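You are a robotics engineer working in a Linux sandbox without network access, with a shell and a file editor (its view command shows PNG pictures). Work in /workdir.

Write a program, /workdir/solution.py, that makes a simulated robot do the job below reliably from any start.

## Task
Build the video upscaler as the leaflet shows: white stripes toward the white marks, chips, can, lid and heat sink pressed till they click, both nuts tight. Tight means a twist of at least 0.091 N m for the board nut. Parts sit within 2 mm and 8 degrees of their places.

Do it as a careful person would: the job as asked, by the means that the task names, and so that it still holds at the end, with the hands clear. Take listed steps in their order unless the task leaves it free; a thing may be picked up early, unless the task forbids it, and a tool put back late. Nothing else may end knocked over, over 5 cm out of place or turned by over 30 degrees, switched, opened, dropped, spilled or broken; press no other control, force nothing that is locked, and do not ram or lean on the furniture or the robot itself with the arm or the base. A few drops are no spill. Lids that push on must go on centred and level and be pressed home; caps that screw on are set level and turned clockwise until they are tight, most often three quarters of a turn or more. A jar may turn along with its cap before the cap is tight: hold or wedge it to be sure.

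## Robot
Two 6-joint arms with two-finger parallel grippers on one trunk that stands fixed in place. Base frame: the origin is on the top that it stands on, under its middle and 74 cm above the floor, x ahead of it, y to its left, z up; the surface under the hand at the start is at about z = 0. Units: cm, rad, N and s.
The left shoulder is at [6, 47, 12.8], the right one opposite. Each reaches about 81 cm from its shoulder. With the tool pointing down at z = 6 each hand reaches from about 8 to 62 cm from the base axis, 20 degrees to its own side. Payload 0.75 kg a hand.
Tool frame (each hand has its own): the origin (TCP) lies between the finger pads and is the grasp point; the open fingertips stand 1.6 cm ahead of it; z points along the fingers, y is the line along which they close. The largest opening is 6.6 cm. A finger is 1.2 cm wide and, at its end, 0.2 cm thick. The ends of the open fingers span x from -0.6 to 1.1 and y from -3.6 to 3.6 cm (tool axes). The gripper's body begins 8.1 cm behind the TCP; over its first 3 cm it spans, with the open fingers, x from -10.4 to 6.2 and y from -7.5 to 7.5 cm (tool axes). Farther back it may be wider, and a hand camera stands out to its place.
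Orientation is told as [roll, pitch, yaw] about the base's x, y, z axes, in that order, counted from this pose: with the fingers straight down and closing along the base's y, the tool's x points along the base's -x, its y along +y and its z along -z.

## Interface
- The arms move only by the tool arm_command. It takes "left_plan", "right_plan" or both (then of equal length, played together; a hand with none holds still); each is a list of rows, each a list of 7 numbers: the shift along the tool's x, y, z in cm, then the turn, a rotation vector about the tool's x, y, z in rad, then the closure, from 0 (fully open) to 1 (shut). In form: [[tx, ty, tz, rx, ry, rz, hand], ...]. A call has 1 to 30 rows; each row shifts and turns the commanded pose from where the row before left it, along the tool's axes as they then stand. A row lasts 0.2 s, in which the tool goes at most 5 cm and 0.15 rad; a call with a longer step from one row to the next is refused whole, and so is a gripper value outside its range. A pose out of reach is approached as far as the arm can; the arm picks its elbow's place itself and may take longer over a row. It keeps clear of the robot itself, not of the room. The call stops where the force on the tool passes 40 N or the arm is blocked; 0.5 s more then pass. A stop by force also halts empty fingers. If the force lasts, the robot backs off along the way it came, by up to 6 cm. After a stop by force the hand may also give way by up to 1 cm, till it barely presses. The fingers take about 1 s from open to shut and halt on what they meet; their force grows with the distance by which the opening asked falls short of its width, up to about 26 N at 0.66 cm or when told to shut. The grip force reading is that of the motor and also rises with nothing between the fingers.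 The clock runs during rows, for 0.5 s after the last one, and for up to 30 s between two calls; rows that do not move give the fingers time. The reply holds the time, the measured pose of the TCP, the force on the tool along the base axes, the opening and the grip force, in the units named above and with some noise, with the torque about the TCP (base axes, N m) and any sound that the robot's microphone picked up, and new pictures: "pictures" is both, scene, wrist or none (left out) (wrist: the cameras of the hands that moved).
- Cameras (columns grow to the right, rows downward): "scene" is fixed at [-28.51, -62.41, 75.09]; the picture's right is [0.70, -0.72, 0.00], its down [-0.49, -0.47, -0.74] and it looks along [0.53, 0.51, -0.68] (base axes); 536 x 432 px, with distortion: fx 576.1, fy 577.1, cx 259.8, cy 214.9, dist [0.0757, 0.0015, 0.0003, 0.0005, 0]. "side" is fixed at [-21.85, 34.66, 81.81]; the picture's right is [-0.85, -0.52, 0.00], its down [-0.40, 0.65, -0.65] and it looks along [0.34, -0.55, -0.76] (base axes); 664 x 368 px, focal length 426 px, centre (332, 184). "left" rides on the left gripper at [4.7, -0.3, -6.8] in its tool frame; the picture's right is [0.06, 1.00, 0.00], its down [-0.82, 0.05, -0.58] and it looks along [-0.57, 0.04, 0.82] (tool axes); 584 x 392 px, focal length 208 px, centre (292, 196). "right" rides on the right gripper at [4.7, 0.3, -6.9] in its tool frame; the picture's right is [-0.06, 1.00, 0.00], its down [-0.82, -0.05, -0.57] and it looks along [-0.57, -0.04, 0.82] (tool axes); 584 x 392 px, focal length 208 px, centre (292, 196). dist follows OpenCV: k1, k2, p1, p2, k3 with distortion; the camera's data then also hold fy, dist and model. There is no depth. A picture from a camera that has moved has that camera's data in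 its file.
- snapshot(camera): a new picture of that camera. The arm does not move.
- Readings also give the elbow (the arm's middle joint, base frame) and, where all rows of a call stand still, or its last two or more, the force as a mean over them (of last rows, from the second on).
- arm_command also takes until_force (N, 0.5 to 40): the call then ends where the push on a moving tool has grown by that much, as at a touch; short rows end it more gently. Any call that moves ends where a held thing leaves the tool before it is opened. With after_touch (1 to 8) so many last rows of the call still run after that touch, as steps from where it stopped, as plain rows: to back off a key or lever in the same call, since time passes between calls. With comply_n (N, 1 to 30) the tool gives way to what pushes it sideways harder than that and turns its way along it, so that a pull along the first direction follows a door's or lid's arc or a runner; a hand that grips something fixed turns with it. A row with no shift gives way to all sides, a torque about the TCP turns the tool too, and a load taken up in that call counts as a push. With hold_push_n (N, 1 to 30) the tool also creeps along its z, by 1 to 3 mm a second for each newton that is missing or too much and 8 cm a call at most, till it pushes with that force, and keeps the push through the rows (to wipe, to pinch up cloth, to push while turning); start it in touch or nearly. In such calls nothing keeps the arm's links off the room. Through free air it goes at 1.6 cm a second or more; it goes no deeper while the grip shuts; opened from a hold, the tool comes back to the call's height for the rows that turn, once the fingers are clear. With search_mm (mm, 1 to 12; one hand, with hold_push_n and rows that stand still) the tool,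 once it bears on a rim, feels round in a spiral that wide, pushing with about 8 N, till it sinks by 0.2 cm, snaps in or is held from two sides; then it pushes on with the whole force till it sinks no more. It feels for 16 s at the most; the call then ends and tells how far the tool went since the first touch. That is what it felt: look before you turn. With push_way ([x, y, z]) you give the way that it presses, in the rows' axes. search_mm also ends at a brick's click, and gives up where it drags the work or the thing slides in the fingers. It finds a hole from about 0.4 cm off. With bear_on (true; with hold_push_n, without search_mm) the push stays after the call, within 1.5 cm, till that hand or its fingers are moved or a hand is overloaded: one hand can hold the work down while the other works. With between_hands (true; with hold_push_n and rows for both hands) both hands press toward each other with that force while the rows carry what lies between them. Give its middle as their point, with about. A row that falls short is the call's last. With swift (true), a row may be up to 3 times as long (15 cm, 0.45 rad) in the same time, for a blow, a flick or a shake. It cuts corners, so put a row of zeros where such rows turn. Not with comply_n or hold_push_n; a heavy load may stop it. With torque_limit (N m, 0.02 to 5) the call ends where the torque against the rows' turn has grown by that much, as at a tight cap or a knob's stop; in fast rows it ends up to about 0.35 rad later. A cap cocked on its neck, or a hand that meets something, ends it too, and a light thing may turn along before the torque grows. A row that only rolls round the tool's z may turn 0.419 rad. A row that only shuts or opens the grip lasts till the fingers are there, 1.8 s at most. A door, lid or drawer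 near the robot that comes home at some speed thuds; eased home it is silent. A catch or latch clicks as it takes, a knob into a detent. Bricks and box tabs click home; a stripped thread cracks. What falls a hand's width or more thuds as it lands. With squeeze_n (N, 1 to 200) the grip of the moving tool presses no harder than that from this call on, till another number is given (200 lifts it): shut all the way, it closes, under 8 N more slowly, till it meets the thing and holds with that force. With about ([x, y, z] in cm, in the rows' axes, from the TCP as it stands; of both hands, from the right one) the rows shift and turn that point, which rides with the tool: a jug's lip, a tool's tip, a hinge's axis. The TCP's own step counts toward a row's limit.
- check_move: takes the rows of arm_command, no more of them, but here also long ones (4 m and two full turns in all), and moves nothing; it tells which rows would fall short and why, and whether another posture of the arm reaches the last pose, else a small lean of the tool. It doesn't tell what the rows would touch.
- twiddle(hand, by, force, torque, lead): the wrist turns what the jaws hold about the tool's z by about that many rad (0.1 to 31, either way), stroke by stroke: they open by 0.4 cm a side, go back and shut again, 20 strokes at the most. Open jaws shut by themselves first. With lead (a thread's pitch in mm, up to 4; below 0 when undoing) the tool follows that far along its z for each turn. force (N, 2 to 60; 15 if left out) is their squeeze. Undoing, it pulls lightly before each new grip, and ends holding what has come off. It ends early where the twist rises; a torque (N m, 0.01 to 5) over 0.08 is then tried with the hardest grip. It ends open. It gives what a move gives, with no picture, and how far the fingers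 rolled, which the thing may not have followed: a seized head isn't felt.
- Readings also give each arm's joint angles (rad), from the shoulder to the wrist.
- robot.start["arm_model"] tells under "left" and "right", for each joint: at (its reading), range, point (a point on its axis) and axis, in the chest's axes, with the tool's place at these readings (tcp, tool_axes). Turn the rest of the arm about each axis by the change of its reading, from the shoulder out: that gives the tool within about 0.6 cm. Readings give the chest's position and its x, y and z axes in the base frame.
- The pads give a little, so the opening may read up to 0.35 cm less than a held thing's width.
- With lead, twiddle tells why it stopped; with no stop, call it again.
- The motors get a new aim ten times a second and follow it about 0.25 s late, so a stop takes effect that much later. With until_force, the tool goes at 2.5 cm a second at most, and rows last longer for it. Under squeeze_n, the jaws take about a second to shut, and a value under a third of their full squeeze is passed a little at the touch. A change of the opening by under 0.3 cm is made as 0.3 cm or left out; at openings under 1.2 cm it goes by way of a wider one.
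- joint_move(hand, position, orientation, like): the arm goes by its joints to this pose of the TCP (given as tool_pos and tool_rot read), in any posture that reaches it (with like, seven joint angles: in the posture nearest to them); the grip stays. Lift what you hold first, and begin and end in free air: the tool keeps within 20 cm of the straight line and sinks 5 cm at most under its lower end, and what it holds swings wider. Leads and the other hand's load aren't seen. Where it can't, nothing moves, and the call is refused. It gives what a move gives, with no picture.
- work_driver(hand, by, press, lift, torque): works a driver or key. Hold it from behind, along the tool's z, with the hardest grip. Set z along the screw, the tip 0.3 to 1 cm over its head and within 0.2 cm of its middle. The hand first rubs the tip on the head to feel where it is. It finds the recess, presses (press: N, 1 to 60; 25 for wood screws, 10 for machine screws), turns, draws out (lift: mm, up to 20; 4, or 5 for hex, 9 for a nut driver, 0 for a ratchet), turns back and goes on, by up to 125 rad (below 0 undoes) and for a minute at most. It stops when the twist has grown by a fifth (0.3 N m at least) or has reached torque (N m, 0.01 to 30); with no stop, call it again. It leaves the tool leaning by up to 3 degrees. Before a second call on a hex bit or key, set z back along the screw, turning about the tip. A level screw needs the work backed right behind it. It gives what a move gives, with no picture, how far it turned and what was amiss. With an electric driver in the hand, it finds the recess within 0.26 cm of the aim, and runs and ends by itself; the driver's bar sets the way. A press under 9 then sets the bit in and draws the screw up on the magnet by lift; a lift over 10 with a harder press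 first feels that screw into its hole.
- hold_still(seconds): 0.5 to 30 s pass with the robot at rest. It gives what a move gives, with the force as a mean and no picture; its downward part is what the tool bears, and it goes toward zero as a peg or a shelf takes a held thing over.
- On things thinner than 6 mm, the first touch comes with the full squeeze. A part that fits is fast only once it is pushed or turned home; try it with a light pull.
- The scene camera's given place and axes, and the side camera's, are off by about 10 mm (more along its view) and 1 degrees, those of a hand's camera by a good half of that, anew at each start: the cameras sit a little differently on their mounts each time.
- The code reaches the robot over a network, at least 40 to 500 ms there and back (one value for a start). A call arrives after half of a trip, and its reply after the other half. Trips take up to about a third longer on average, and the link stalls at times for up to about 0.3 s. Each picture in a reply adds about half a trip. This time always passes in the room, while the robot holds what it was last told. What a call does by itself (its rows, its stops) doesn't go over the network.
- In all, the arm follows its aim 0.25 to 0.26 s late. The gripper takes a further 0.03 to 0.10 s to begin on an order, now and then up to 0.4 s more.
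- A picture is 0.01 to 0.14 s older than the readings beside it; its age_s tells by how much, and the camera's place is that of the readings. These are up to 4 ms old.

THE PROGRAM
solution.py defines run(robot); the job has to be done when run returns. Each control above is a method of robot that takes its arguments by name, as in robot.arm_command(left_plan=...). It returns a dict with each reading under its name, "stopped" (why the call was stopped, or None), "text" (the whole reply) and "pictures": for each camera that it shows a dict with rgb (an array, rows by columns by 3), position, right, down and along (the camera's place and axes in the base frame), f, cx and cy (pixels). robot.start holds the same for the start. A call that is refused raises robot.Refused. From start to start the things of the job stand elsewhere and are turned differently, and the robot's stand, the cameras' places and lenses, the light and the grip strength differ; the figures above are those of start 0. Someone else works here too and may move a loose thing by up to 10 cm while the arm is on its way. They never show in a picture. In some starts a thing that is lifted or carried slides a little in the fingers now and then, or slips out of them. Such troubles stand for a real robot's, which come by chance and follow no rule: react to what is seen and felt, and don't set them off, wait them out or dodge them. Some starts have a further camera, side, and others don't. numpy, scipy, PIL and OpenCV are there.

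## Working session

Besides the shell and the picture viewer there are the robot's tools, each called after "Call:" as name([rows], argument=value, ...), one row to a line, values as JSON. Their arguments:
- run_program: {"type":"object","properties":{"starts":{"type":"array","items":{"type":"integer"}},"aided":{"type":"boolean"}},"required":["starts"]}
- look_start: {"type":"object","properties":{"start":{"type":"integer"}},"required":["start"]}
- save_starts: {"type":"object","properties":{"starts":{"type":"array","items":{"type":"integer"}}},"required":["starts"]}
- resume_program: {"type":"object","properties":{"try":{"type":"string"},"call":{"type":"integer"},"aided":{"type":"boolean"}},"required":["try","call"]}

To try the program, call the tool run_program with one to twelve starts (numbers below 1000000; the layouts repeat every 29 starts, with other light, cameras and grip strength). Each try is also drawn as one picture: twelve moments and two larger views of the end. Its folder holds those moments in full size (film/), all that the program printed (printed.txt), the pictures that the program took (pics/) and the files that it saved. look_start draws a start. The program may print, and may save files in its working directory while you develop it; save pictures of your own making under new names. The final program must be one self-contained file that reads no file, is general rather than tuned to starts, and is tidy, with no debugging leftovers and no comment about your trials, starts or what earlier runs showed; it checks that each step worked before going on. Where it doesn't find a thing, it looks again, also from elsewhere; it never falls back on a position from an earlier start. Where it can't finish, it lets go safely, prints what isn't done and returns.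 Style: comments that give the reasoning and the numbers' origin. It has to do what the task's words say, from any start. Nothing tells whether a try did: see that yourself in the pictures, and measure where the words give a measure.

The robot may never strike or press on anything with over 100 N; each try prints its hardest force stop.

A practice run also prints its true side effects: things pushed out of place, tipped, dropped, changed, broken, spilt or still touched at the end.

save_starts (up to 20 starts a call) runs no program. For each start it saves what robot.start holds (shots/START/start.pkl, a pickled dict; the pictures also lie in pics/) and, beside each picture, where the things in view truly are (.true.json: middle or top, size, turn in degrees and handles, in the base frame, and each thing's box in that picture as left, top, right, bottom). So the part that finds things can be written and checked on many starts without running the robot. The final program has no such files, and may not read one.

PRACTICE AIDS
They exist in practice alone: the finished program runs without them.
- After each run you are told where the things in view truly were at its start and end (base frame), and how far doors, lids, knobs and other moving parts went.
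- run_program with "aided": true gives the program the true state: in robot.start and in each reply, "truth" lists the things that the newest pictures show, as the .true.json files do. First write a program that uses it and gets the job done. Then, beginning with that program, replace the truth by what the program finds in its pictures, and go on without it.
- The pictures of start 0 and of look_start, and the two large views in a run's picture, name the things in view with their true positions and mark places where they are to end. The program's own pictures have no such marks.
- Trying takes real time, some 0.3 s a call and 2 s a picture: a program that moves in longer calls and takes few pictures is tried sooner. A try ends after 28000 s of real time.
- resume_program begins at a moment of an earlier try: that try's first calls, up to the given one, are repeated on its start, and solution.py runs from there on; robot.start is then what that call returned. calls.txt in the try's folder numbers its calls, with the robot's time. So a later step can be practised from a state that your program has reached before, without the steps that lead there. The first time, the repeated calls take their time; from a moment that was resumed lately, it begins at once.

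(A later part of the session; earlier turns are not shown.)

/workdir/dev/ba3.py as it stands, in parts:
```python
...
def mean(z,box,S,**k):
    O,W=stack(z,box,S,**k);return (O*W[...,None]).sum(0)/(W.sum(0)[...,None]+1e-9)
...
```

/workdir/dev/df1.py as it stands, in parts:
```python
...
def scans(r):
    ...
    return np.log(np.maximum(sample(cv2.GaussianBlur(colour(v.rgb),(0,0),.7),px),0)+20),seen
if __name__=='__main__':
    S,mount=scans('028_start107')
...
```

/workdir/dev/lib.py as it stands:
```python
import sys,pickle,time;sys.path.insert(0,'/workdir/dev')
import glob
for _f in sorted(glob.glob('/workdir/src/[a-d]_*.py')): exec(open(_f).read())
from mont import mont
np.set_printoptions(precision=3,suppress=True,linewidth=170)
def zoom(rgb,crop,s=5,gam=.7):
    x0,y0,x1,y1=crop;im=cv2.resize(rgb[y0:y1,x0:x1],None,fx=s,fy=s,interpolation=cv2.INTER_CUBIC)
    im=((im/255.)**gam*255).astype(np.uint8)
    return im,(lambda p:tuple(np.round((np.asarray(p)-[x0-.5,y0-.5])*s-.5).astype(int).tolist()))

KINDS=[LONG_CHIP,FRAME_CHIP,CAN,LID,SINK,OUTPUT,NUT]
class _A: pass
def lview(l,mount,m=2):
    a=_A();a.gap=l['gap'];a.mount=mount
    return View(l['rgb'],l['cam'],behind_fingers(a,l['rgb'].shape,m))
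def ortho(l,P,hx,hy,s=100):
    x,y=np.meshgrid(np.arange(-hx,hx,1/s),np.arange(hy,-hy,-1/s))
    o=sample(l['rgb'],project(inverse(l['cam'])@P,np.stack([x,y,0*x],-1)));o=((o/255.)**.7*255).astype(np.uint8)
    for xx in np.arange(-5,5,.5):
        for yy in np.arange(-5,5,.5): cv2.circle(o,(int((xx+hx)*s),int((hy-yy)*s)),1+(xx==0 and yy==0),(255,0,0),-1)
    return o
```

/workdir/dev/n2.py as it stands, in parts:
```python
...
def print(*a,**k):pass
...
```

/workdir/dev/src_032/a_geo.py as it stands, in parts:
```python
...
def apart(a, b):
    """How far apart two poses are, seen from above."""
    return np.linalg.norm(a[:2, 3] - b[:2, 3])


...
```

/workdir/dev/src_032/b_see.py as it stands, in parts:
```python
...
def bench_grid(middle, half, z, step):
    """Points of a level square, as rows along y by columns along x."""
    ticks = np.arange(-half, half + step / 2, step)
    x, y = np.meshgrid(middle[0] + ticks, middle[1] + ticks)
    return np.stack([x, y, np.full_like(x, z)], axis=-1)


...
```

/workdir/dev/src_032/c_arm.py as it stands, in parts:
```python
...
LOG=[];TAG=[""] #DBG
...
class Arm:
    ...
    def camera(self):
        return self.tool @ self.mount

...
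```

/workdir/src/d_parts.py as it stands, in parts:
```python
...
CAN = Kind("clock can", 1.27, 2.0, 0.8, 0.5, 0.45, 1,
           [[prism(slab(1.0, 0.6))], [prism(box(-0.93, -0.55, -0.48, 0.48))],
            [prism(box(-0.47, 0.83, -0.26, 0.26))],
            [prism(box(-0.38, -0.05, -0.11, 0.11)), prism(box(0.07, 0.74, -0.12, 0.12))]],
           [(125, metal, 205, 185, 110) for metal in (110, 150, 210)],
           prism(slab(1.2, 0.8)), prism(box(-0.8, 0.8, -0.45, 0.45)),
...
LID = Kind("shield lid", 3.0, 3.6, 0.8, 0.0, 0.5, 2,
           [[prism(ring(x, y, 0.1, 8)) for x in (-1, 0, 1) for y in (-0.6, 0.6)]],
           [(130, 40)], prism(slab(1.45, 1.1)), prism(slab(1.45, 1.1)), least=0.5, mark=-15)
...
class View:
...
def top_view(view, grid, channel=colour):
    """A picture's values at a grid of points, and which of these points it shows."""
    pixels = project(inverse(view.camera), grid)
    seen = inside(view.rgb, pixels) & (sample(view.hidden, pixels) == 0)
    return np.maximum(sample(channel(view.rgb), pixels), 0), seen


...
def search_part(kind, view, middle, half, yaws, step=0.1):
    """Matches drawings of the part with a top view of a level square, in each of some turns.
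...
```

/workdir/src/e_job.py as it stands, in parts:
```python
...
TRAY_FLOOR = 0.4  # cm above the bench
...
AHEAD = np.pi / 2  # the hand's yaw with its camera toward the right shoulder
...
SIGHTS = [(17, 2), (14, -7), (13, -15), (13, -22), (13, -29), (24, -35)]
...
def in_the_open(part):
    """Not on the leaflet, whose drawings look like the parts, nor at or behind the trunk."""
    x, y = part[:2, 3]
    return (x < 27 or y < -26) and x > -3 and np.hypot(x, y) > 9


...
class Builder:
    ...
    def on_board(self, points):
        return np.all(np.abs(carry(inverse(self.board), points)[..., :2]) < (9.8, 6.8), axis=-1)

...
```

View /tmp/a.png

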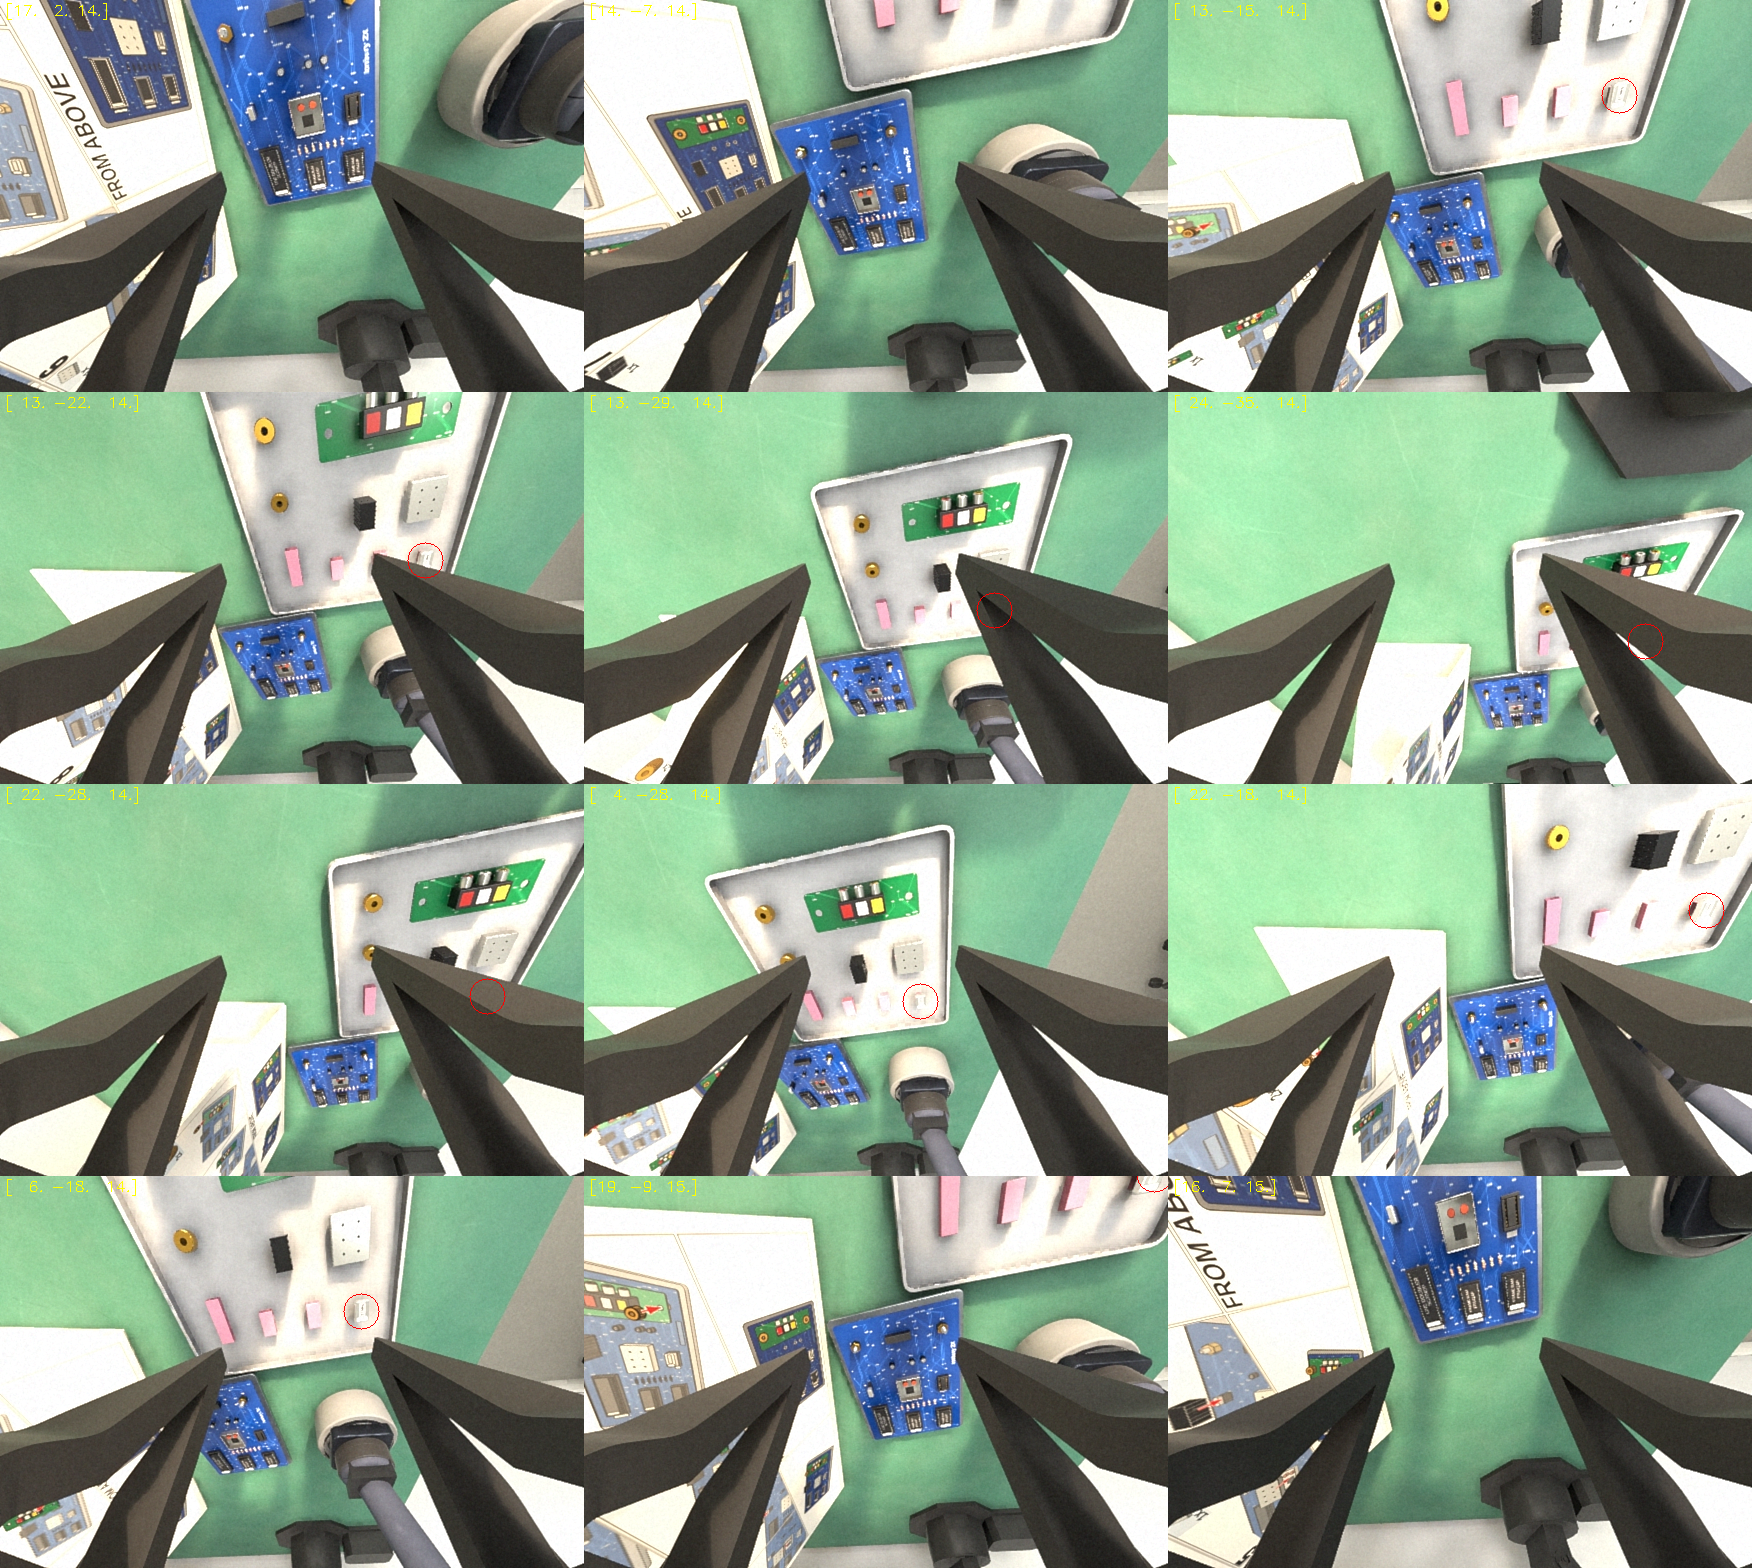

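```bash
cd /workdir && nproc && free -g | head -2 && cat > dev/c2.py <<'E'
exec(open('dev/lib.py').read());exec(open('src/e_job.py').read())
import os
out=[];seen=set()
for r in sorted(os.listdir('runs'),reverse=True):
    st=r.split('start')[-1]
    if not os.path.exists(f'runs/{r}/log.pkl') or st in seen or int(r[:3])<15: continue
    try: LOG,board,_,off,mount=pickle.load(open(f'runs/{r}/log.pkl','rb'))
    except Exception as e: print(r,e);continue
    n=0
    for kind in KINDS:
        L=[l for l in LOG if l['tag']==kind.name]
        # first run of views at the six sights
        for i in range(len(L)-5):
            if all(np.linalg.norm(L[i+k]['tool'][:2,3]-SIGHTS[k])<1.5 and L[i+k]['tool'][2,3]>13 for k in range(6)):
                tr={}
                for l in L[i:i+8]:
                    for u in l['truth'] or []:
                        if u['name'].startswith(kind.name[:8]) : tr[(u['name'],tuple(u['centre']))]=u
                if tr:
                    out.append(dict(run=r,kind=kind.name,views=[lview(l,mount) for l in L[i:i+6]],truth=list(tr.values()),board=board));n+=1
                break
    if n: seen.add(st)
    print(r,n,end='; ')
pickle.dump([dict(o,views=[(v.rgb,v.camera,v.hidden) for v in o['views']]) for o in out],open('/tmp/scans.pkl','wb'))
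print(len(out))
E
python3 dev/c2.py
```

```text
2
               total        used        free      shared  buff/cache   available
Mem:               3           0           3           0           0           3
033_start145 7; 033_start144 7; 033_start143 3; 033_start142 7; 033_start141 7; 033_start140 7; 033_start139 7; 033_start138 7; 033_start137 7; 033_start134 7; 033_start130 7; 033_start129 7; 032_start136 7; 032_start135 7; 032_start133 7; 032_start132 7; 032_start131 7; 032_start128 7; 032_start121 7; 032_start117 7; 032_start100 7; 031_start118 0; 030_start118 7; 030_start105 7; 030_start103 2; 029_start122 0; 029_start107 0; 028_start107 0; 028_start106 0; 028_start104 0; 028_start102 0; 028_start101 0; 027_start127 0; 027_start126 0; 027_start125 0; 027_start124 0; 027_start123 0; 027_start122 0; 027_start120 0; 025_start119 0; 025_start116 0; 025_start115 0; 025_start113 0; 025_start112 0; 025_start109 0; 025_start107 0; 025_start102 0; 024_start116 0; 024_start114 0; 024_start111 0; 024_start110 0; 024_start108 0; 024_start107 0; 024_start106 0; 024_start104 0; 024_start101 0; 023_start9 0; 023_start3 0; 023_start27 0; 023_start15 0; 022_start9 0; 022_start3 0; 019_start2 0; 017_start2 0; 016_start2 0; 015_start2 0; 159
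```

```bash
cd /workdir && cat > dev/c2.py <<'E'
exec(open('dev/lib.py').read());exec(open('src/e_job.py').read())
import os
os.makedirs('/tmp/scans',exist_ok=True)
seen=set()
for r in sorted(os.listdir('runs'),reverse=True):
    st=r.split('start')[-1]
    if not os.path.exists(f'runs/{r}/log.pkl') or st in seen or int(r[:3])<15: continue
    try: LOG,board,_,off,mount=pickle.load(open(f'runs/{r}/log.pkl','rb'))
    except Exception as e: print(r,e);continue
    out=[]
    for kind in KINDS:
        L=[l for l in LOG if l['tag']==kind.name]
        # the high views just before the first close look off the board
        close=[i for i,l in enumerate(L) if l['tool'][2,3]<11 and l['tool'][1,3]<-12]
        if not close: continue
        i=close[0];j=i
        while j>0 and L[j-1]['tool'][2,3]>12 and i-j<6: j-=1
        if i-j<2: continue
        tr={}
        for l in L[j:i+2]:
            for u in l['truth'] or []:
                if u['name'].startswith(kind.name[:8]) and u['centre'][1]<-9: tr[(u['name'],tuple(u['centre']))]=u
        if tr:
            out.append(dict(run=r,kind=kind.name,views=[(v.rgb,v.camera,v.hidden) for v in (lview(l,mount) for l in L[j:i])],truth=list(tr.values()),board=board))
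    if out:
        seen.add(st)
        for o in out: pickle.dump(o,open('/tmp/scans/%s_%s.pkl'%(o['kind'].replace(' ','')[:5],st),'wb'))
    print(r,len(out),len(out[0]['views']) if out else 0,end='; ')
E
python3 dev/c2.py; ls /tmp/scans | cut -d_ -f1 | sort | uniq -c; du -sh /tmp/scans
```

```text
033_start145 7 6; 033_start144 7 6; 033_start143 2 6; 033_start142 7 6; 033_start141 7 6; 033_start140 7 6; 033_start139 7 6; 033_start138 7 6; 033_start137 7 6; 033_start134 7 6; 033_start130 7 6; 033_start129 7 6; 032_start136 7 6; 032_start135 7 6; 032_start133 7 6; 032_start132 7 6; 032_start131 7 6; 032_start128 7 6; 032_start121 7 6; 032_start117 7 6; 032_start100 7 6; 031_start118 0 0; 030_start118 7 6; 030_start105 7 6; 030_start103 2 6; 029_start122 4 4; 029_start107 7 4; 028_start106 2 4; 028_start104 1 4; 028_start102 1 4; 028_start101 1 4; 027_start127 1 5; 027_start126 1 5; 027_start125 1 5; 027_start124 1 4; 027_start123 1 4; 027_start120 1 4; 025_start119 1 5; 025_start116 1 5; 025_start115 1 5; 025_start113 1 4; 025_start112 1 5; 025_start109 1 5; 024_start114 1 5; 024_start111 1 5; 024_start110 1 4; 024_start108 1 4; 023_start9 2 5; 023_start3 1 5; 023_start27 2 5; 023_start15 1 5; 019_start2 0 0; 017_start2 0 0; 016_start2 0 0; 015_start2 0 0;      23 board
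     26 clock
     27 frame
     23 heats
     50 longs
     24 outpu
     23 shiel
975M	/tmp/scans
```

```bash
cd /workdir && cat > dev/c3.py <<'E'
exec(open('dev/lib.py').read());exec(open('src/e_job.py').read())
import builtins,glob
def load(p):
    o=pickle.load(open(p,'rb'));o['views']=[View(*v) for v in o['views']];return o
def rank(o,kind,rescore=None):
    b=Builder.__new__(Builder);b.board=o['board']
    turns = np.arange(-1.5, 1.6, 0.15) - AHEAD if kind.symmetry else [-AHEAD]
    found=[]
    for view in o['views']:
        middle = (*view.camera[:2, 3] + (0, 4), TRAY_FLOOR + kind.stand + kind.tall)
        found+=[(s,p,view) for s,p in search_part(kind,view,middle,16,turns) if s>kind.least-.3 and in_the_open(p) and not b.on_board(p[:3,3])]
    if rescore: found=[rescore(kind,*f) for f in found]
    found.sort(key=lambda f:-f[0])
    tried=[];best=None;false=0
    for s,p,v in found:
        if any(apart(p,t)<1.5 for t in tried): continue
        tried.append(p)
        true=any(np.linalg.norm(p[:2,3]-u['centre'][:2])<1.7 for u in o['truth'])
        if true and best is None: best=(len(tried),s)
        if not true and not false: false=(s,p[:2,3].round(0))
    return best,false
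if __name__=='__main__':
    for kind in KINDS:
        print(kind.name);t=time.time()
        for p in sorted(glob.glob('/tmp/scans/%s_*'%kind.name.replace(' ','')[:5]))[-27:]:
            o=load(p);b,f=rank(o,kind)
            print('  %s %s/%s'%(p.split('_')[-1][:-4],b and '#%d %.2f'%b,f and '%.2f'%f[0]),end='')
        print('\n',time.time()-t)
E
python3 dev/c3.py
```

```text
long scaler chip
  123 #1 0.81/0.63  124 #1 0.81/0.60  125 #1 0.88/0.66  126 #1 0.91/0.59  127 #1 0.82/0.58  128 #1 0.74/0.58  129 #1 0.85/0.60  130 #1 0.89/0.61  131 #1 0.74/0.61  132 #1 0.85/0.60  133 #1 0.82/0.61  134 #1 0.88/0.59  135 #1 0.82/0.60  136 #1 0.73/0.55  137 #1 0.88/0.60  138 #1 0.81/0.59  139 #1 0.85/0.59  140 #1 0.86/0.59  141 #1 0.87/0.60  142 #1 0.75/0.64  143 #1 0.86/0.58  144 #1 0.92/0.64  145 #1 0.81/0.63  15 #1 0.77/0.61  27 #1 0.85/0.61  3 #1 0.90/0.67  9 #1 0.77/0.64
 27.48190999031067
frame store chip
  100 #2 0.74/0.78  103 #2 0.78/0.82  105 #1 0.93/0.80  107 #1 0.80/0.80  117 #2 0.79/0.80  118 #1 0.91/0.81  121 #1 0.89/0.82  122 #1 0.85/0.81  128 #2 0.79/0.81  129 #1 0.87/0.80  130 #1 0.91/0.84  131 #1 0.80/0.77  132 #1 0.85/0.81  133 #1 0.89/0.81  134 #1 0.90/0.84  135 #1 0.88/0.81  136 #2 0.75/0.82  137 #1 0.94/0.81  138 #1 0.86/0.82  139 #1 0.90/0.81  140 #1 0.90/0.83  141 #1 0.91/0.82  142 #1 0.83/0.80  143 #1 0.86/0.75  144 #1 0.93/0.83  145 #1 0.87/0.80  27 #1 0.91/0.78
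 27.498663663864136
clock can
  100 #1 0.67/0.65  105 #1 0.87/0.75  106 #1 0.87/0.74  107 #1 0.82/0.72  117 #1 0.77/0.66  118 #1 0.84/0.70  121 #1 0.88/0.74  122 #1 0.83/0.70  128 #1 0.80/0.67  129 #1 0.89/0.72  130 #1 0.84/0.75  131 #2 0.64/0.70  132 #1 0.77/0.67  133 #1 0.82/0.75  134 #1 0.85/0.72  135 #1 0.86/0.72  136 #1 0.80/0.69  137 #1 0.83/0.75  138 #1 0.82/0.75  139 #1 0.80/0.74  140 #1 0.82/0.71  141 #1 0.82/0.70  142 #1 0.78/0.69  144 #1 0.82/0.74  145 #1 0.77/0.68  9 #4 0.65/0.67
 33.32910394668579
shield lid
  100 #1 0.52/0.44  105 #1 0.81/0.32  107 #1 0.62/0.46  117 #1 0.55/0.36  118 #1 0.89/0.37  121 #1 0.69/0.34  128 #1 0.60/0.33  129 #1 0.72/0.36  130 #1 0.85/0.37  131 #1 0.58/0.40  132 #1 0.76/0.38  133 #1 0.69/0.37  134 #1 0.81/0.35  135 #1 0.72/0.39  136 #1 0.51/0.32  137 #1 0.81/0.35  138 #1 0.78/0.39  139 #1 0.62/0.32  140 #1 0.72/0.35  141 #1 0.83/0.46  142 #1 0.65/0.42  144 #1 0.84/0.36  145 #1 0.79/0.37
 24.98045015335083
heat sink
  100 #1 0.92/0.65  105 #1 0.98/0.74  107 #1 0.90/0.85  117 #1 0.88/0.64  118 #1 0.97/0.63  121 #1 0.97/0.74  128 #1 0.94/0.69  129 #1 0.91/0.79  130 #1 0.97/0.73  131 #1 0.92/0.73  132 #1 0.95/0.73  133 #1 0.97/0.74  134 #1 0.97/0.65  135 #1 0.93/0.73  136 #1 0.90/0.70  137 #1 0.98/0.68  138 #1 0.95/0.68  139 #1 0.97/0.70  140 #1 0.92/0.68  141 #1 0.98/0.70  142 #1 0.94/0.72  144 #1 0.96/0.71  145 #1 0.95/0.70
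 24.731823921203613
output board
  100 #1 0.88/0  105 #1 0.95/0.41  107 #1 0.90/0  117 #1 0.87/0  118 #1 0.95/0  121 #1 0.93/0  122 #1 0.91/0  128 #1 0.89/0  129 #1 0.92/0.41  130 #1 0.95/0  131 #1 0.88/0.41  132 #1 0.90/0  133 #1 0.93/0.41  134 #1 0.93/0  135 #1 0.93/0  136 #1 0.87/0  137 #1 0.93/0  138 #1 0.92/0  139 #1 0.93/0  140 #1 0.95/0  141 #1 0.95/0.40  142 #1 0.89/0  144 #1 0.94/0  145 #1 0.92/0
 33.44705867767334
board nut
  100 #1 0.86/0  105 #1 0.87/0.46  107 #1 0.83/0.44  117 #1 0.86/0  118 #1 0.89/0  121 #1 0.91/0.40  128 #1 0.87/0  129 #1 0.87/0  130 #1 0.92/0.40  131 #1 0.86/0.39  132 #1 0.85/0  133 #1 0.92/0.44  134 #1 0.87/0.39  135 #1 0.90/0.42  136 #1 0.87/0.43  137 #1 0.91/0  138 #1 0.90/0  139 #1 0.87/0  140 #1 0.93/0.44  141 #1 0.90/0.41  142 #1 0.87/0.41  144 #1 0.91/0.47  145 #1 0.92/0.45
 3.123291015625
```

```bash
cd /workdir && cat > dev/c4.py <<'E'
exec(open('dev/c3.py').read().split("if __name__")[0])
LOG,board,_,off,mount=pickle.load(open('runs/033_start143/log.pkl','rb'))
L=[l for l in LOG if l['tag']=='clock can']
o=dict(run='033_start143',kind='clock can',views=[(v.rgb,v.camera,v.hidden) for v in (lview(l,mount) for l in L[:6])],truth=[dict(centre=[0.3,-15.9,1.3],yaw=-84)],board=board)
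pickle.dump(o,open('/tmp/scans/clock_143.pkl','wb'))
rows=[]
for st in (143,9,131,100,145,117,105):
    o=load('/tmp/scans/clock_%d.pkl'%st);u=o['truth'][0];row=[]
    for v in (o['views']+o['views'])[:6]:
        g=bench_grid(u['centre'],3.5,1.7,0.03);t,seen=top_view(v,g)
        row.append(np.clip(t*seen[...,None],0,255).astype(np.uint8)[::-1])
    rows.append(np.hstack(row))
cv2.imwrite('/tmp/a.png',np.vstack(rows)[...,::-1])
E
python3 dev/c4.py
```

```text
(no output)
```

View /tmp/a.png

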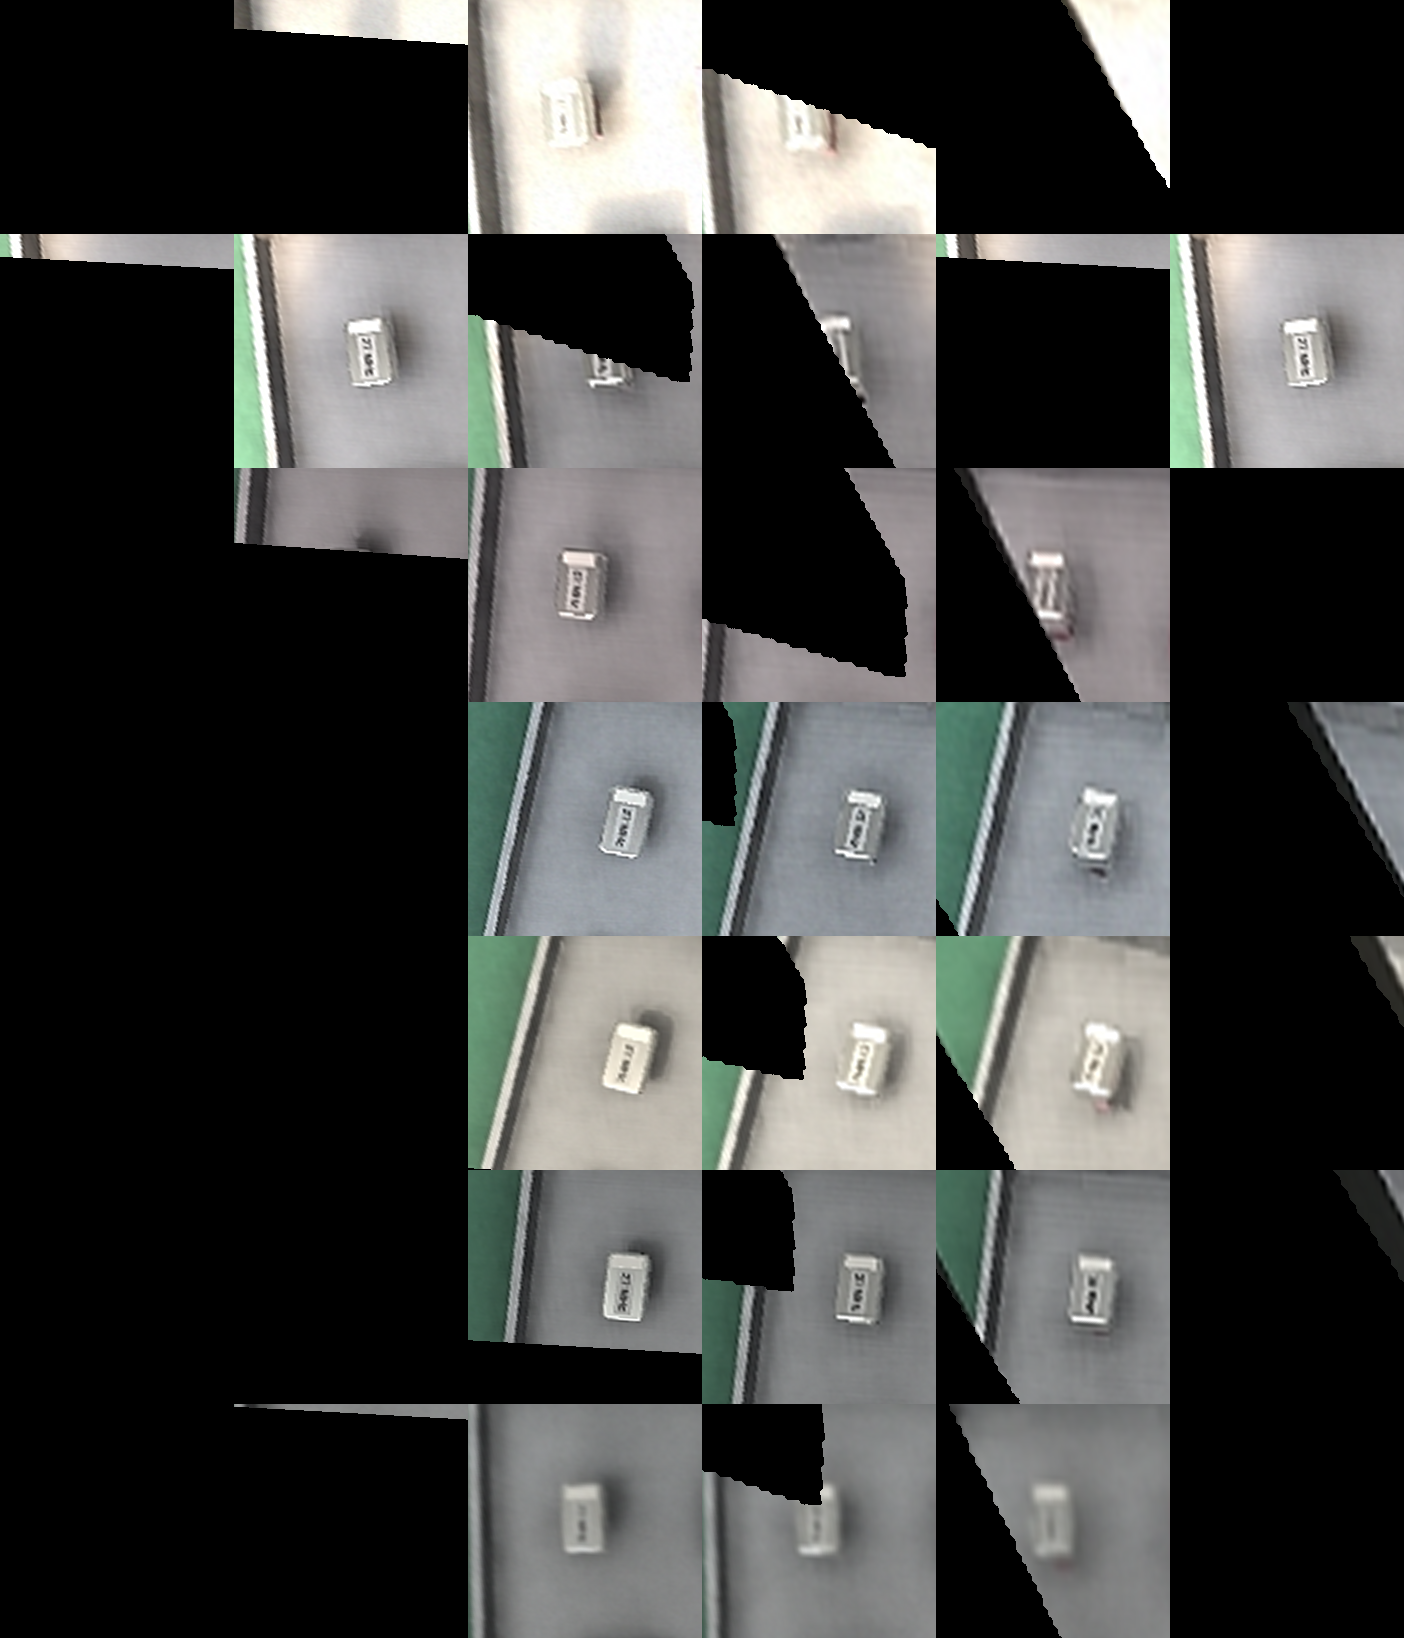

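```bash
cd /workdir && cat > dev/c5.py <<'E'
exec(open('dev/c3.py').read().split("if __name__")[0])
def dullest(rgb): return rgb.min(axis=2,keepdims=True).astype(np.float32)
def green(rgb): return rgb[...,1:2].astype(np.float32)
def pale(rgb):
    c=rgb.astype(np.float32);return np.maximum(0,2*c.min(axis=2,keepdims=True)-c.mean(axis=2,keepdims=True))
V={'base':CAN,'min':replace(CAN,channel=dullest),'pale':replace(CAN,channel=pale),
   'min+dim':replace(CAN,channel=dullest,shades=CAN.shades+[(125,120,170,150,100)]),
   'min+bleach':replace(CAN,channel=dullest,shades=CAN.shades+[(225,235,255,250,200)]),}
for name,kind in V.items():
    print(name)
    for p in sorted(glob.glob('/tmp/scans/clock_*')):
        o=load(p);b,f=rank(o,kind)
        print('  %s %s/%s'%(p.split('_')[-1][:-4],b and '#%d %.2f'%b,f and '%.2f'%f[0]),end='')
    print()
E
python3 dev/c5.py
python3 - <<'E'
import json,glob,numpy as np
for s in range(0,29):
    fs=glob.glob(f'/workdir/shots/{s}/pics/*scene*.true.json')+glob.glob(f'/workdir/shots/{s}/*scene*.true.json')
    T=json.load(open(fs[0]))
    T=T if isinstance(T,list) else T.get('things',T)
    tray=[u for u in T if 'tray' in u['name']]
    if not tray: print(s,'no tray');continue
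    t=tray[0];c=np.array(t['centre'][:2]);a=np.radians(t['yaw']);R=np.array([[np.cos(a),np.sin(a)],[-np.sin(a),np.cos(a)]])
    print(s,c,t['yaw'],[(u['name'][:5],tuple((R@(np.array(u['centre'][:2])-c)).round(1).tolist())) for u in T if any(k in u['name'] for k in ('chip','can'))])
E
```

```text
base
  100 #1 0.67/0.65  105 #1 0.87/0.75  106 #1 0.87/0.74  107 #1 0.82/0.72  117 #1 0.77/0.66  118 #1 0.84/0.70  121 #1 0.88/0.74  122 #1 0.83/0.70  128 #1 0.80/0.67  129 #1 0.89/0.72  130 #1 0.84/0.75  131 #2 0.64/0.70  132 #1 0.77/0.67  133 #1 0.82/0.75  134 #1 0.85/0.72  135 #1 0.86/0.72  136 #1 0.80/0.69  137 #1 0.83/0.75  138 #1 0.82/0.75  139 #1 0.80/0.74  140 #1 0.82/0.71  141 #1 0.82/0.70  142 #1 0.78/0.69  143 None/0.65  144 #1 0.82/0.74  145 #1 0.77/0.68  9 #4 0.65/0.67
min
  100 #1 0.68/0.65  105 #1 0.87/0.65  106 #1 0.87/0.66  107 #1 0.82/0.71  117 #1 0.77/0.62  118 #1 0.84/0.62  121 #1 0.87/0.62  122 #1 0.83/0.68  128 #1 0.80/0.67  129 #1 0.88/0.66  130 #1 0.83/0.65  131 #1 0.63/0.63  132 #1 0.76/0.62  133 #1 0.82/0.67  134 #1 0.85/0.66  135 #1 0.86/0.70  136 #1 0.79/0.62  137 #1 0.83/0.68  138 #1 0.82/0.60  139 #1 0.80/0.69  140 #1 0.82/0.63  141 #1 0.82/0.64  142 #1 0.77/0.59  143 None/0.64  144 #1 0.83/0.69  145 #1 0.76/0.68  9 #3 0.64/0.66
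pale
  100 #1 0.69/0.65  105 #1 0.86/0.65  106 #1 0.87/0.66  107 #1 0.81/0.71  117 #1 0.78/0.66  118 #1 0.85/0.60  121 #1 0.87/0.62  122 #1 0.83/0.69  128 #1 0.79/0.67  129 #1 0.88/0.66  130 #1 0.83/0.65  131 #2 0.62/0.63  132 #1 0.74/0.58  133 #1 0.81/0.67  134 #1 0.84/0.67  135 #1 0.86/0.66  136 #1 0.76/0.62  137 #1 0.83/0.69  138 #1 0.82/0.59  139 #1 0.80/0.68  140 #1 0.81/0.62  141 #1 0.82/0.64  142 #1 0.77/0.59  143 #7 0.59/0.64  144 #1 0.84/0.69  145 #1 0.76/0.68  9 #2 0.62/0.64
min+dim
  100 #1 0.68/0.65  105 #1 0.87/0.65  106 #1 0.87/0.66  107 #1 0.82/0.71  117 #1 0.77/0.62  118 #1 0.84/0.62  121 #1 0.87/0.62  122 #1 0.83/0.68  128 #1 0.80/0.67  129 #1 0.88/0.66  130 #1 0.83/0.65  131 #1 0.63/0.63  132 #1 0.76/0.62  133 #1 0.82/0.69  134 #1 0.85/0.66  135 #1 0.86/0.70  136 #1 0.79/0.62  137 #1 0.83/0.68  138 #1 0.82/0.60  139 #1 0.80/0.69  140 #1 0.82/0.63  141 #1 0.82/0.64  142 #1 0.77/0.59  143 None/0.64  144 #1 0.83/0.69  145 #1 0.76/0.68  9 #3 0.64/0.66
min+bleach
  100 #1 0.68/0.65  105 #1 0.87/0.65  106 #1 0.87/0.66  107 #1 0.82/0.71  117 #1 0.77/0.62  118 #1 0.84/0.62  121 #1 0.87/0.62  122 #1 0.83/0.68  128 #1 0.80/0.67  129 #1 0.88/0.66  130 #1 0.83/0.65  131 #1 0.63/0.63  132 #1 0.76/0.62  133 #1 0.82/0.67  134 #1 0.85/0.66  135 #1 0.86/0.70  136 #1 0.79/0.62  137 #1 0.83/0.68  138 #1 0.82/0.60  139 #1 0.80/0.69  140 #1 0.82/0.63  141 #1 0.82/0.64  142 #1 0.77/0.59  143 None/0.64  144 #1 0.83/0.69  145 #1 0.76/0.68  9 #3 0.64/0.66
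0 [ 11.6 -25.4] -103.0 [('long ', (-5.0, 6.6)), ('frame', (-6.0, 2.1)), ('frame', (-6.1, -2.5)), ('clock', (-6.3, -6.9)), ('chip ', (0.0, 0.0))]
1 [ 13.4 -25.9] -96.0 [('long ', (-5.1, 6.6)), ('frame', (-6.0, 2.0)), ('frame', (-6.1, -2.6)), ('clock', (-6.2, -7.1)), ('chip ', (0.0, 0.0))]
2 [ 13. -25.] -90.0 [('long ', (-5.0, 6.6)), ('frame', (-6.0, 2.0)), ('frame', (-6.0, -2.6)), ('clock', (-6.2, -7.0)), ('chip ', (0.0, 0.0))]
3 [ 15.1 -25.3] -89.0 [('long ', (-5.0, 6.6)), ('frame', (-6.0, 2.0)), ('frame', (-5.9, -2.6)), ('clock', (-6.2, -7.0)), ('chip ', (0.0, 0.0))]
4 [ 13.6 -25.1] -87.0 [('long ', (-5.0, 6.6)), ('frame', (-6.0, 2.0)), ('frame', (-6.0, -2.6)), ('clock', (-6.3, -7.0)), ('chip ', (0.0, 0.0))]
5 [ 11.3 -24.4] -84.0 [('long ', (-4.9, 6.6)), ('frame', (-5.9, 1.9)), ('frame', (-6.0, -2.6)), ('clock', (-6.2, -7.0)), ('chip ', (0.0, 0.0))]
6 [ 15.  -25.8] -99.0 [('long ', (-5.1, 6.6)), ('frame', (-6.1, 2.0)), ('frame', (-6.0, -2.7)), ('clock', (-6.2, -7.1)), ('chip ', (0.0, 0.0))]
7 [ 15.1 -25. ] -87.0 [('long ', (-5.1, 6.6)), ('frame', (-6.0, 1.9)), ('frame', (-6.0, -2.7)), ('clock', (-6.2, -7.1)), ('chip ', (0.0, 0.0))]
8 [ 13.5 -25.8] -93.0 [('long ', (-5.0, 6.6)), ('frame', (-6.0, 2.1)), ('frame', (-6.0, -2.5)), ('clock', (-6.1, -6.9)), ('chip ', (0.0, 0.0))]
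9 [ 10.1 -21.6] -84.0 [('long ', (-5.0, 6.6)), ('frame', (-6.0, 1.9)), ('frame', (-6.0, -2.6)), ('clock', (-6.2, -7.0)), ('chip ', (0.0, 0.0))]
10 [ 12.5 -25.7] -92.0 [('long ', (-5.0, 6.6)), ('frame', (-6.1, 2.1)), ('frame', (-6.0, -2.5)), ('clock', (-6.3, -6.9)), ('chip ', (0.0, 0.0))]
11 [ 10.3 -24.8] -88.0 [('long ', (-5.0, 6.6)), ('frame', (-5.9, 2.0)), ('frame', (-6.0, -2.6)), ('clock', (-6.1, -7.0)), ('chip ', (0.0, 0.0))]
12 [ 12.6 -25.2] -94.0 [('long ', (-5.0, 6.7)), ('frame', (-6.0, 2.0)), ('frame', (-5.9, -2.5)), ('clock', (-6.2, -7.0)), ('chip ', (0.0, 0.0))]
13 [ 13.5 -25.2] -102.0 [('long ', (-5.0, 6.5)), ('frame', (-5.9, 1.9)), ('frame', (-6.0, -2.7)), ('clock', (-6.2, -7.0)), ('chip ', (0.0, 0.0))]
14 [ 13.3 -25.9] -98.0 [('long ', (-5.0, 6.7)), ('frame', (-6.0, 2.0)), ('frame', (-6.0, -2.6)), ('clock', (-6.2, -6.9)), ('chip ', (0.0, 0.0))]
15 [ 10.  -21.6] -94.0 [('long ', (-5.0, 6.7)), ('frame', (-6.1, 2.1)), ('frame', (-6.0, -2.5)), ('clock', (-6.2, -7.0)), ('chip ', (0.0, 0.0))]
16 [ 10.8 -25.5] -89.0 [('long ', (-4.9, 6.7)), ('frame', (-6.0, 2.1)), ('frame', (-5.9, -2.5)), ('clock', (-6.2, -6.9)), ('chip ', (0.0, 0.0))]
17 [ 14.8 -25.6] -103.0 [('long ', (-5.0, 6.6)), ('frame', (-6.0, 2.0)), ('frame', (-6.0, -2.6)), ('clock', (-6.2, -7.0)), ('chip ', (0.0, 0.0))]
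18 [ 13.3 -24. ] -89.0 [('long ', (-5.0, 6.5)), ('frame', (-6.0, 1.9)), ('frame', (-5.9, -2.7)), ('clock', (-6.1, -7.1)), ('chip ', (0.0, 0.0))]
19 [ 14.4 -25.4] -94.0 [('long ', (-5.0, 6.6)), ('frame', (-6.0, 2.0)), ('frame', (-5.9, -2.6)), ('clock', (-6.1, -7.0)), ('chip ', (0.0, 0.0))]
20 [ 11.3 -25.2] -90.0 [('long ', (-5.1, 6.6)), ('frame', (-6.0, 2.0)), ('frame', (-6.0, -2.6)), ('clock', (-6.2, -7.0)), ('chip ', (0.0, 0.0))]
21 [ 13.5 -24.9] -97.0 [('long ', (-4.9, 6.6)), ('frame', (-6.0, 2.0)), ('frame', (-6.0, -2.6)), ('clock', (-6.2, -7.0)), ('chip ', (0.0, 0.0))]
22 [ 12.3 -24.4] -86.0 [('long ', (-5.1, 6.6)), ('frame', (-6.0, 1.9)), ('frame', (-6.0, -2.7)), ('clock', (-6.2, -7.1)), ('chip ', (0.0, 0.0))]
23 [ 13.2 -24.6] -94.0 [('long ', (-5.1, 6.6)), ('frame', (-6.1, 2.0)), ('frame', (-6.0, -2.6)), ('clock', (-6.2, -7.1)), ('chip ', (0.0, 0.0))]
24 [ 11.2 -24.6] -88.0 [('long ', (-5.0, 6.6)), ('frame', (-6.0, 2.0)), ('frame', (-6.0, -2.6)), ('clock', (-6.2, -7.0)), ('chip ', (0.0, 0.0))]
25 [ 14.2 -25.7] -98.0 [('long ', (-5.1, 6.6)), ('frame', (-6.0, 2.0)), ('frame', (-6.0, -2.7)), ('clock', (-6.2, -7.0)), ('chip ', (0.0, 0.0))]
26 [ 11.7 -24.8] -86.0 [('long ', (-5.0, 6.6)), ('frame', (-6.0, 2.0)), ('frame', (-6.0, -2.6)), ('clock', (-6.2, -7.0)), ('chip ', (0.0, 0.0))]
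27 [  7.9 -21.4] -84.0 [('long ', (-4.9, 6.6)), ('frame', (-6.0, 1.9)), ('frame', (-6.0, -2.6)), ('clock', (-6.2, -7.0)), ('chip ', (0.0, 0.0))]
28 [ 12.6 -25.2] -107.0 [('long ', (-5.0, 6.5)), ('frame', (-6.0, 1.9)), ('frame', (-6.0, -2.7)), ('clock', (-6.2, -7.0)), ('chip ', (0.0, 0.0))]
```

```bash
cd /workdir && cat > dev/c6.py <<'E'
exec(open('dev/c3.py').read().split("if __name__")[0])
def dullest(rgb): return rgb.min(axis=2,keepdims=True).astype(np.float32)
import json
def truth(st):
    T=json.load(open((glob.glob(f'shots/{st%29}/pics/*scene*.true.json')+glob.glob(f'shots/{st%29}/*scene*.true.json'))[0]))
    return T if isinstance(T,list) else T.get('things',T)
for kind in (LID,CAN,replace(CAN,channel=dullest)):
    print(kind.name)
    for p in sorted(glob.glob('/tmp/scans/longs_*')):
        st=int(p.split('_')[-1][:-4]);o=load(p);o['truth']=[u for u in truth(st) if u['name'].startswith(kind.name[:8])]
        b,f=rank(o,kind)
        print('  %s %s/%s'%(st,b and '#%d %.2f'%b,f and '%.2f'%f[0]),end='')
    print()
LOG,board,_,off,mount=pickle.load(open('runs/033_start143/log.pkl','rb'))
L=[l for l in LOG if l['tag']=='clock can']
for l in L[:30]:
    if np.linalg.norm(l['tool'][:2,3]-(0,-16))<25:
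        v=lview(l,mount);s,p=search_part(CAN,v,np.array([-0.4,-15.7,1.7]),1,np.radians([-90,-84,-78]))[0]
        print(l['tool'][:3,3].round(0),round(s,2),p[:2,3])
E
python3 dev/c6.py
```

```text
shield lid
  100 #1 0.51/0.42  101 #1 0.79/0.40  102 #1 0.62/0.31  103 #1 0.51/0.30  104 #1 0.69/0  105 #1 0.77/0.32  106 #1 0.69/0.34  107 #1 0.66/0.45  108 #1 0.78/0.39  109 #1 0.69/0.33  110 #1 0.68/0.29  111 #1 0.80/0.33  112 #1 0.82/0.44  113 #1 0.69/0.27  114 #1 0.76/0.39  115 #1 0.78/0.32  116 #1 0.63/0.36  117 #1 0.60/0.44  118 #1 0.88/0.40  119 #1 0.83/0.48  120 #1 0.75/0.32  121 #1 0.74/0.35  122 #1 0.75/0.44  123 #1 0.81/0.31  124 #1 0.75/0.43  125 #1 0.82/0.34  126 #1 0.81/0.33  127 #1 0.72/0.33  128 #1 0.54/0.29  129 #1 0.74/0.37  130 #1 0.86/0.34  131 #1 0.58/0.42  132 #1 0.74/0.36  133 #1 0.66/0.36  134 #1 0.83/0.40  135 #1 0.71/0.38  136 #1 0.49/0.28  137 #1 0.83/0.36  138 #1 0.72/0.36  139 #1 0.63/0.32  140 #1 0.76/0.32  141 #1 0.87/0.39  142 #1 0.58/0.39  143 #1 0.84/0.44  144 #1 0.80/0.34  145 #1 0.72/0.38  15 #1 0.63/0.41  27 #1 0.77/0.35  3 #1 0.76/0.28  9 #1 0.59/0.40
clock can
  100 #1 0.70/0.68  101 #1 0.83/0.65  102 #1 0.80/0.67  103 #1 0.75/0.60  104 #1 0.81/0.66  105 #1 0.81/0.68  106 #1 0.87/0.65  107 #1 0.84/0.66  108 #1 0.77/0.66  109 #1 0.82/0.65  110 #1 0.79/0.71  111 #1 0.82/0.66  112 #1 0.81/0.64  113 #1 0.86/0.64  114 #1 0.68/0.62  115 #1 0.84/0.67  116 #1 0.78/0.69  117 #1 0.75/0.60  118 #1 0.85/0.62  119 #1 0.82/0.61  120 #1 0.88/0.65  121 #1 0.86/0.64  122 #1 0.86/0.68  123 #1 0.89/0.65  124 #1 0.78/0.69  125 #1 0.81/0.67  126 #1 0.86/0.65  127 #1 0.86/0.65  128 #1 0.81/0.65  129 #1 0.85/0.66  130 #1 0.84/0.67  131 #1 0.62/0.59  132 #1 0.75/0.58  133 #1 0.80/0.68  134 #1 0.85/0.69  135 #1 0.84/0.68  136 #1 0.77/0.56  137 #1 0.83/0.68  138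 #1 0.81/0.60  139 #1 0.80/0.71  140 #1 0.82/0.62  141 #1 0.82/0.63  142 #1 0.75/0.59  143 None/0.63  144 #1 0.83/0.66  145 #1 0.81/0.69  15 #1 0.77/0.61  27 #1 0.83/0.63  3 #1 0.85/0.68  9 #2 0.66/0.68
clock can
  100 #1 0.70/0.68  101 #1 0.83/0.68  102 #1 0.78/0.67  103 #1 0.75/0.59  104 #1 0.81/0.66  105 #1 0.80/0.64  106 #1 0.87/0.65  107 #1 0.84/0.66  108 #1 0.76/0.66  109 #1 0.82/0.64  110 #1 0.79/0.72  111 #1 0.82/0.66  112 #1 0.81/0.68  113 #1 0.86/0.63  114 #1 0.69/0.62  115 #1 0.84/0.66  116 #1 0.78/0.69  117 #1 0.75/0.63  118 #1 0.85/0.62  119 #1 0.81/0.61  120 #1 0.88/0.65  121 #1 0.86/0.63  122 #1 0.87/0.68  123 #1 0.88/0.65  124 #1 0.78/0.69  125 #1 0.81/0.66  126 #1 0.85/0.67  127 #1 0.86/0.65  128 #1 0.81/0.64  129 #1 0.85/0.66  130 #1 0.84/0.67  131 #2 0.61/0.63  132 #1 0.74/0.59  133 #1 0.80/0.70  134 #1 0.84/0.68  135 #1 0.84/0.71  136 #1 0.75/0.55  137 #1 0.83/0.68  138 #1 0.81/0.63  139 #1 0.80/0.70  140 #1 0.82/0.62  141 #1 0.82/0.63  142 #1 0.75/0.58  143 None/0.63  144 #1 0.84/0.66  145 #1 0.80/0.69  15 #1 0.74/0.62  27 #1 0.81/0.64  3 #1 0.85/0.68  9 #2 0.65/0.66
[17.  2. 14.] -0.0 [ -1.4 -16.7]
[14. -7. 14.] 0.0 [ -1.4 -16.7]
[ 13. -15.  14.] 0.47 [ -1.4 -16.7]
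[ 13. -22.  14.] 0.49 [ -1.4 -16.5]
[ 13. -29.  14.] 0.0 [ -1.4 -16.7]
[ 13. -11.   7.] 0.52 [ -1.  -14.7]
[ 23. -12.   7.] 0.0 [ -1.4 -16.7]
[17.  2. 15.] 0.0 [ -1.4 -16.7]
[14. -7. 14.] -0.0 [ -1.4 -16.7]
[ 13. -15.  14.] 0.54 [ -0.4 -15.7]
[ 13. -22.  14.] 0.48 [ -1.4 -16.6]
[ 13. -29.  14.] 0.0 [ -1.4 -16.7]
[  4. -28.  14.] 0.47 [ -0.3 -15.7]
[ 22. -18.  14.] 0.55 [ -1.4 -16.7]
[  6. -18.  14.] 0.62 [ -0.4 -15.7]
[19. -9. 15.] 0.0 [ -1.4 -16.7]
[ 19. -29.   7.] -0.0 [ -1.4 -16.7]
[ 17. -32.   5.] -0.0 [ -1.4 -16.7]
[ 18. -29.   6.] 0.0 [ -1.4 -16.7]
[  2. -18.   7.] 0.16 [  0.4 -16.7]
[ 23. -12.   7.] 0.0 [ -1.4 -16.7]
[ 12. -11.   7.] 0.4 [ -0.8 -14.7]
[17.  2. 15.] 0.0 [ -1.4 -16.7]
```

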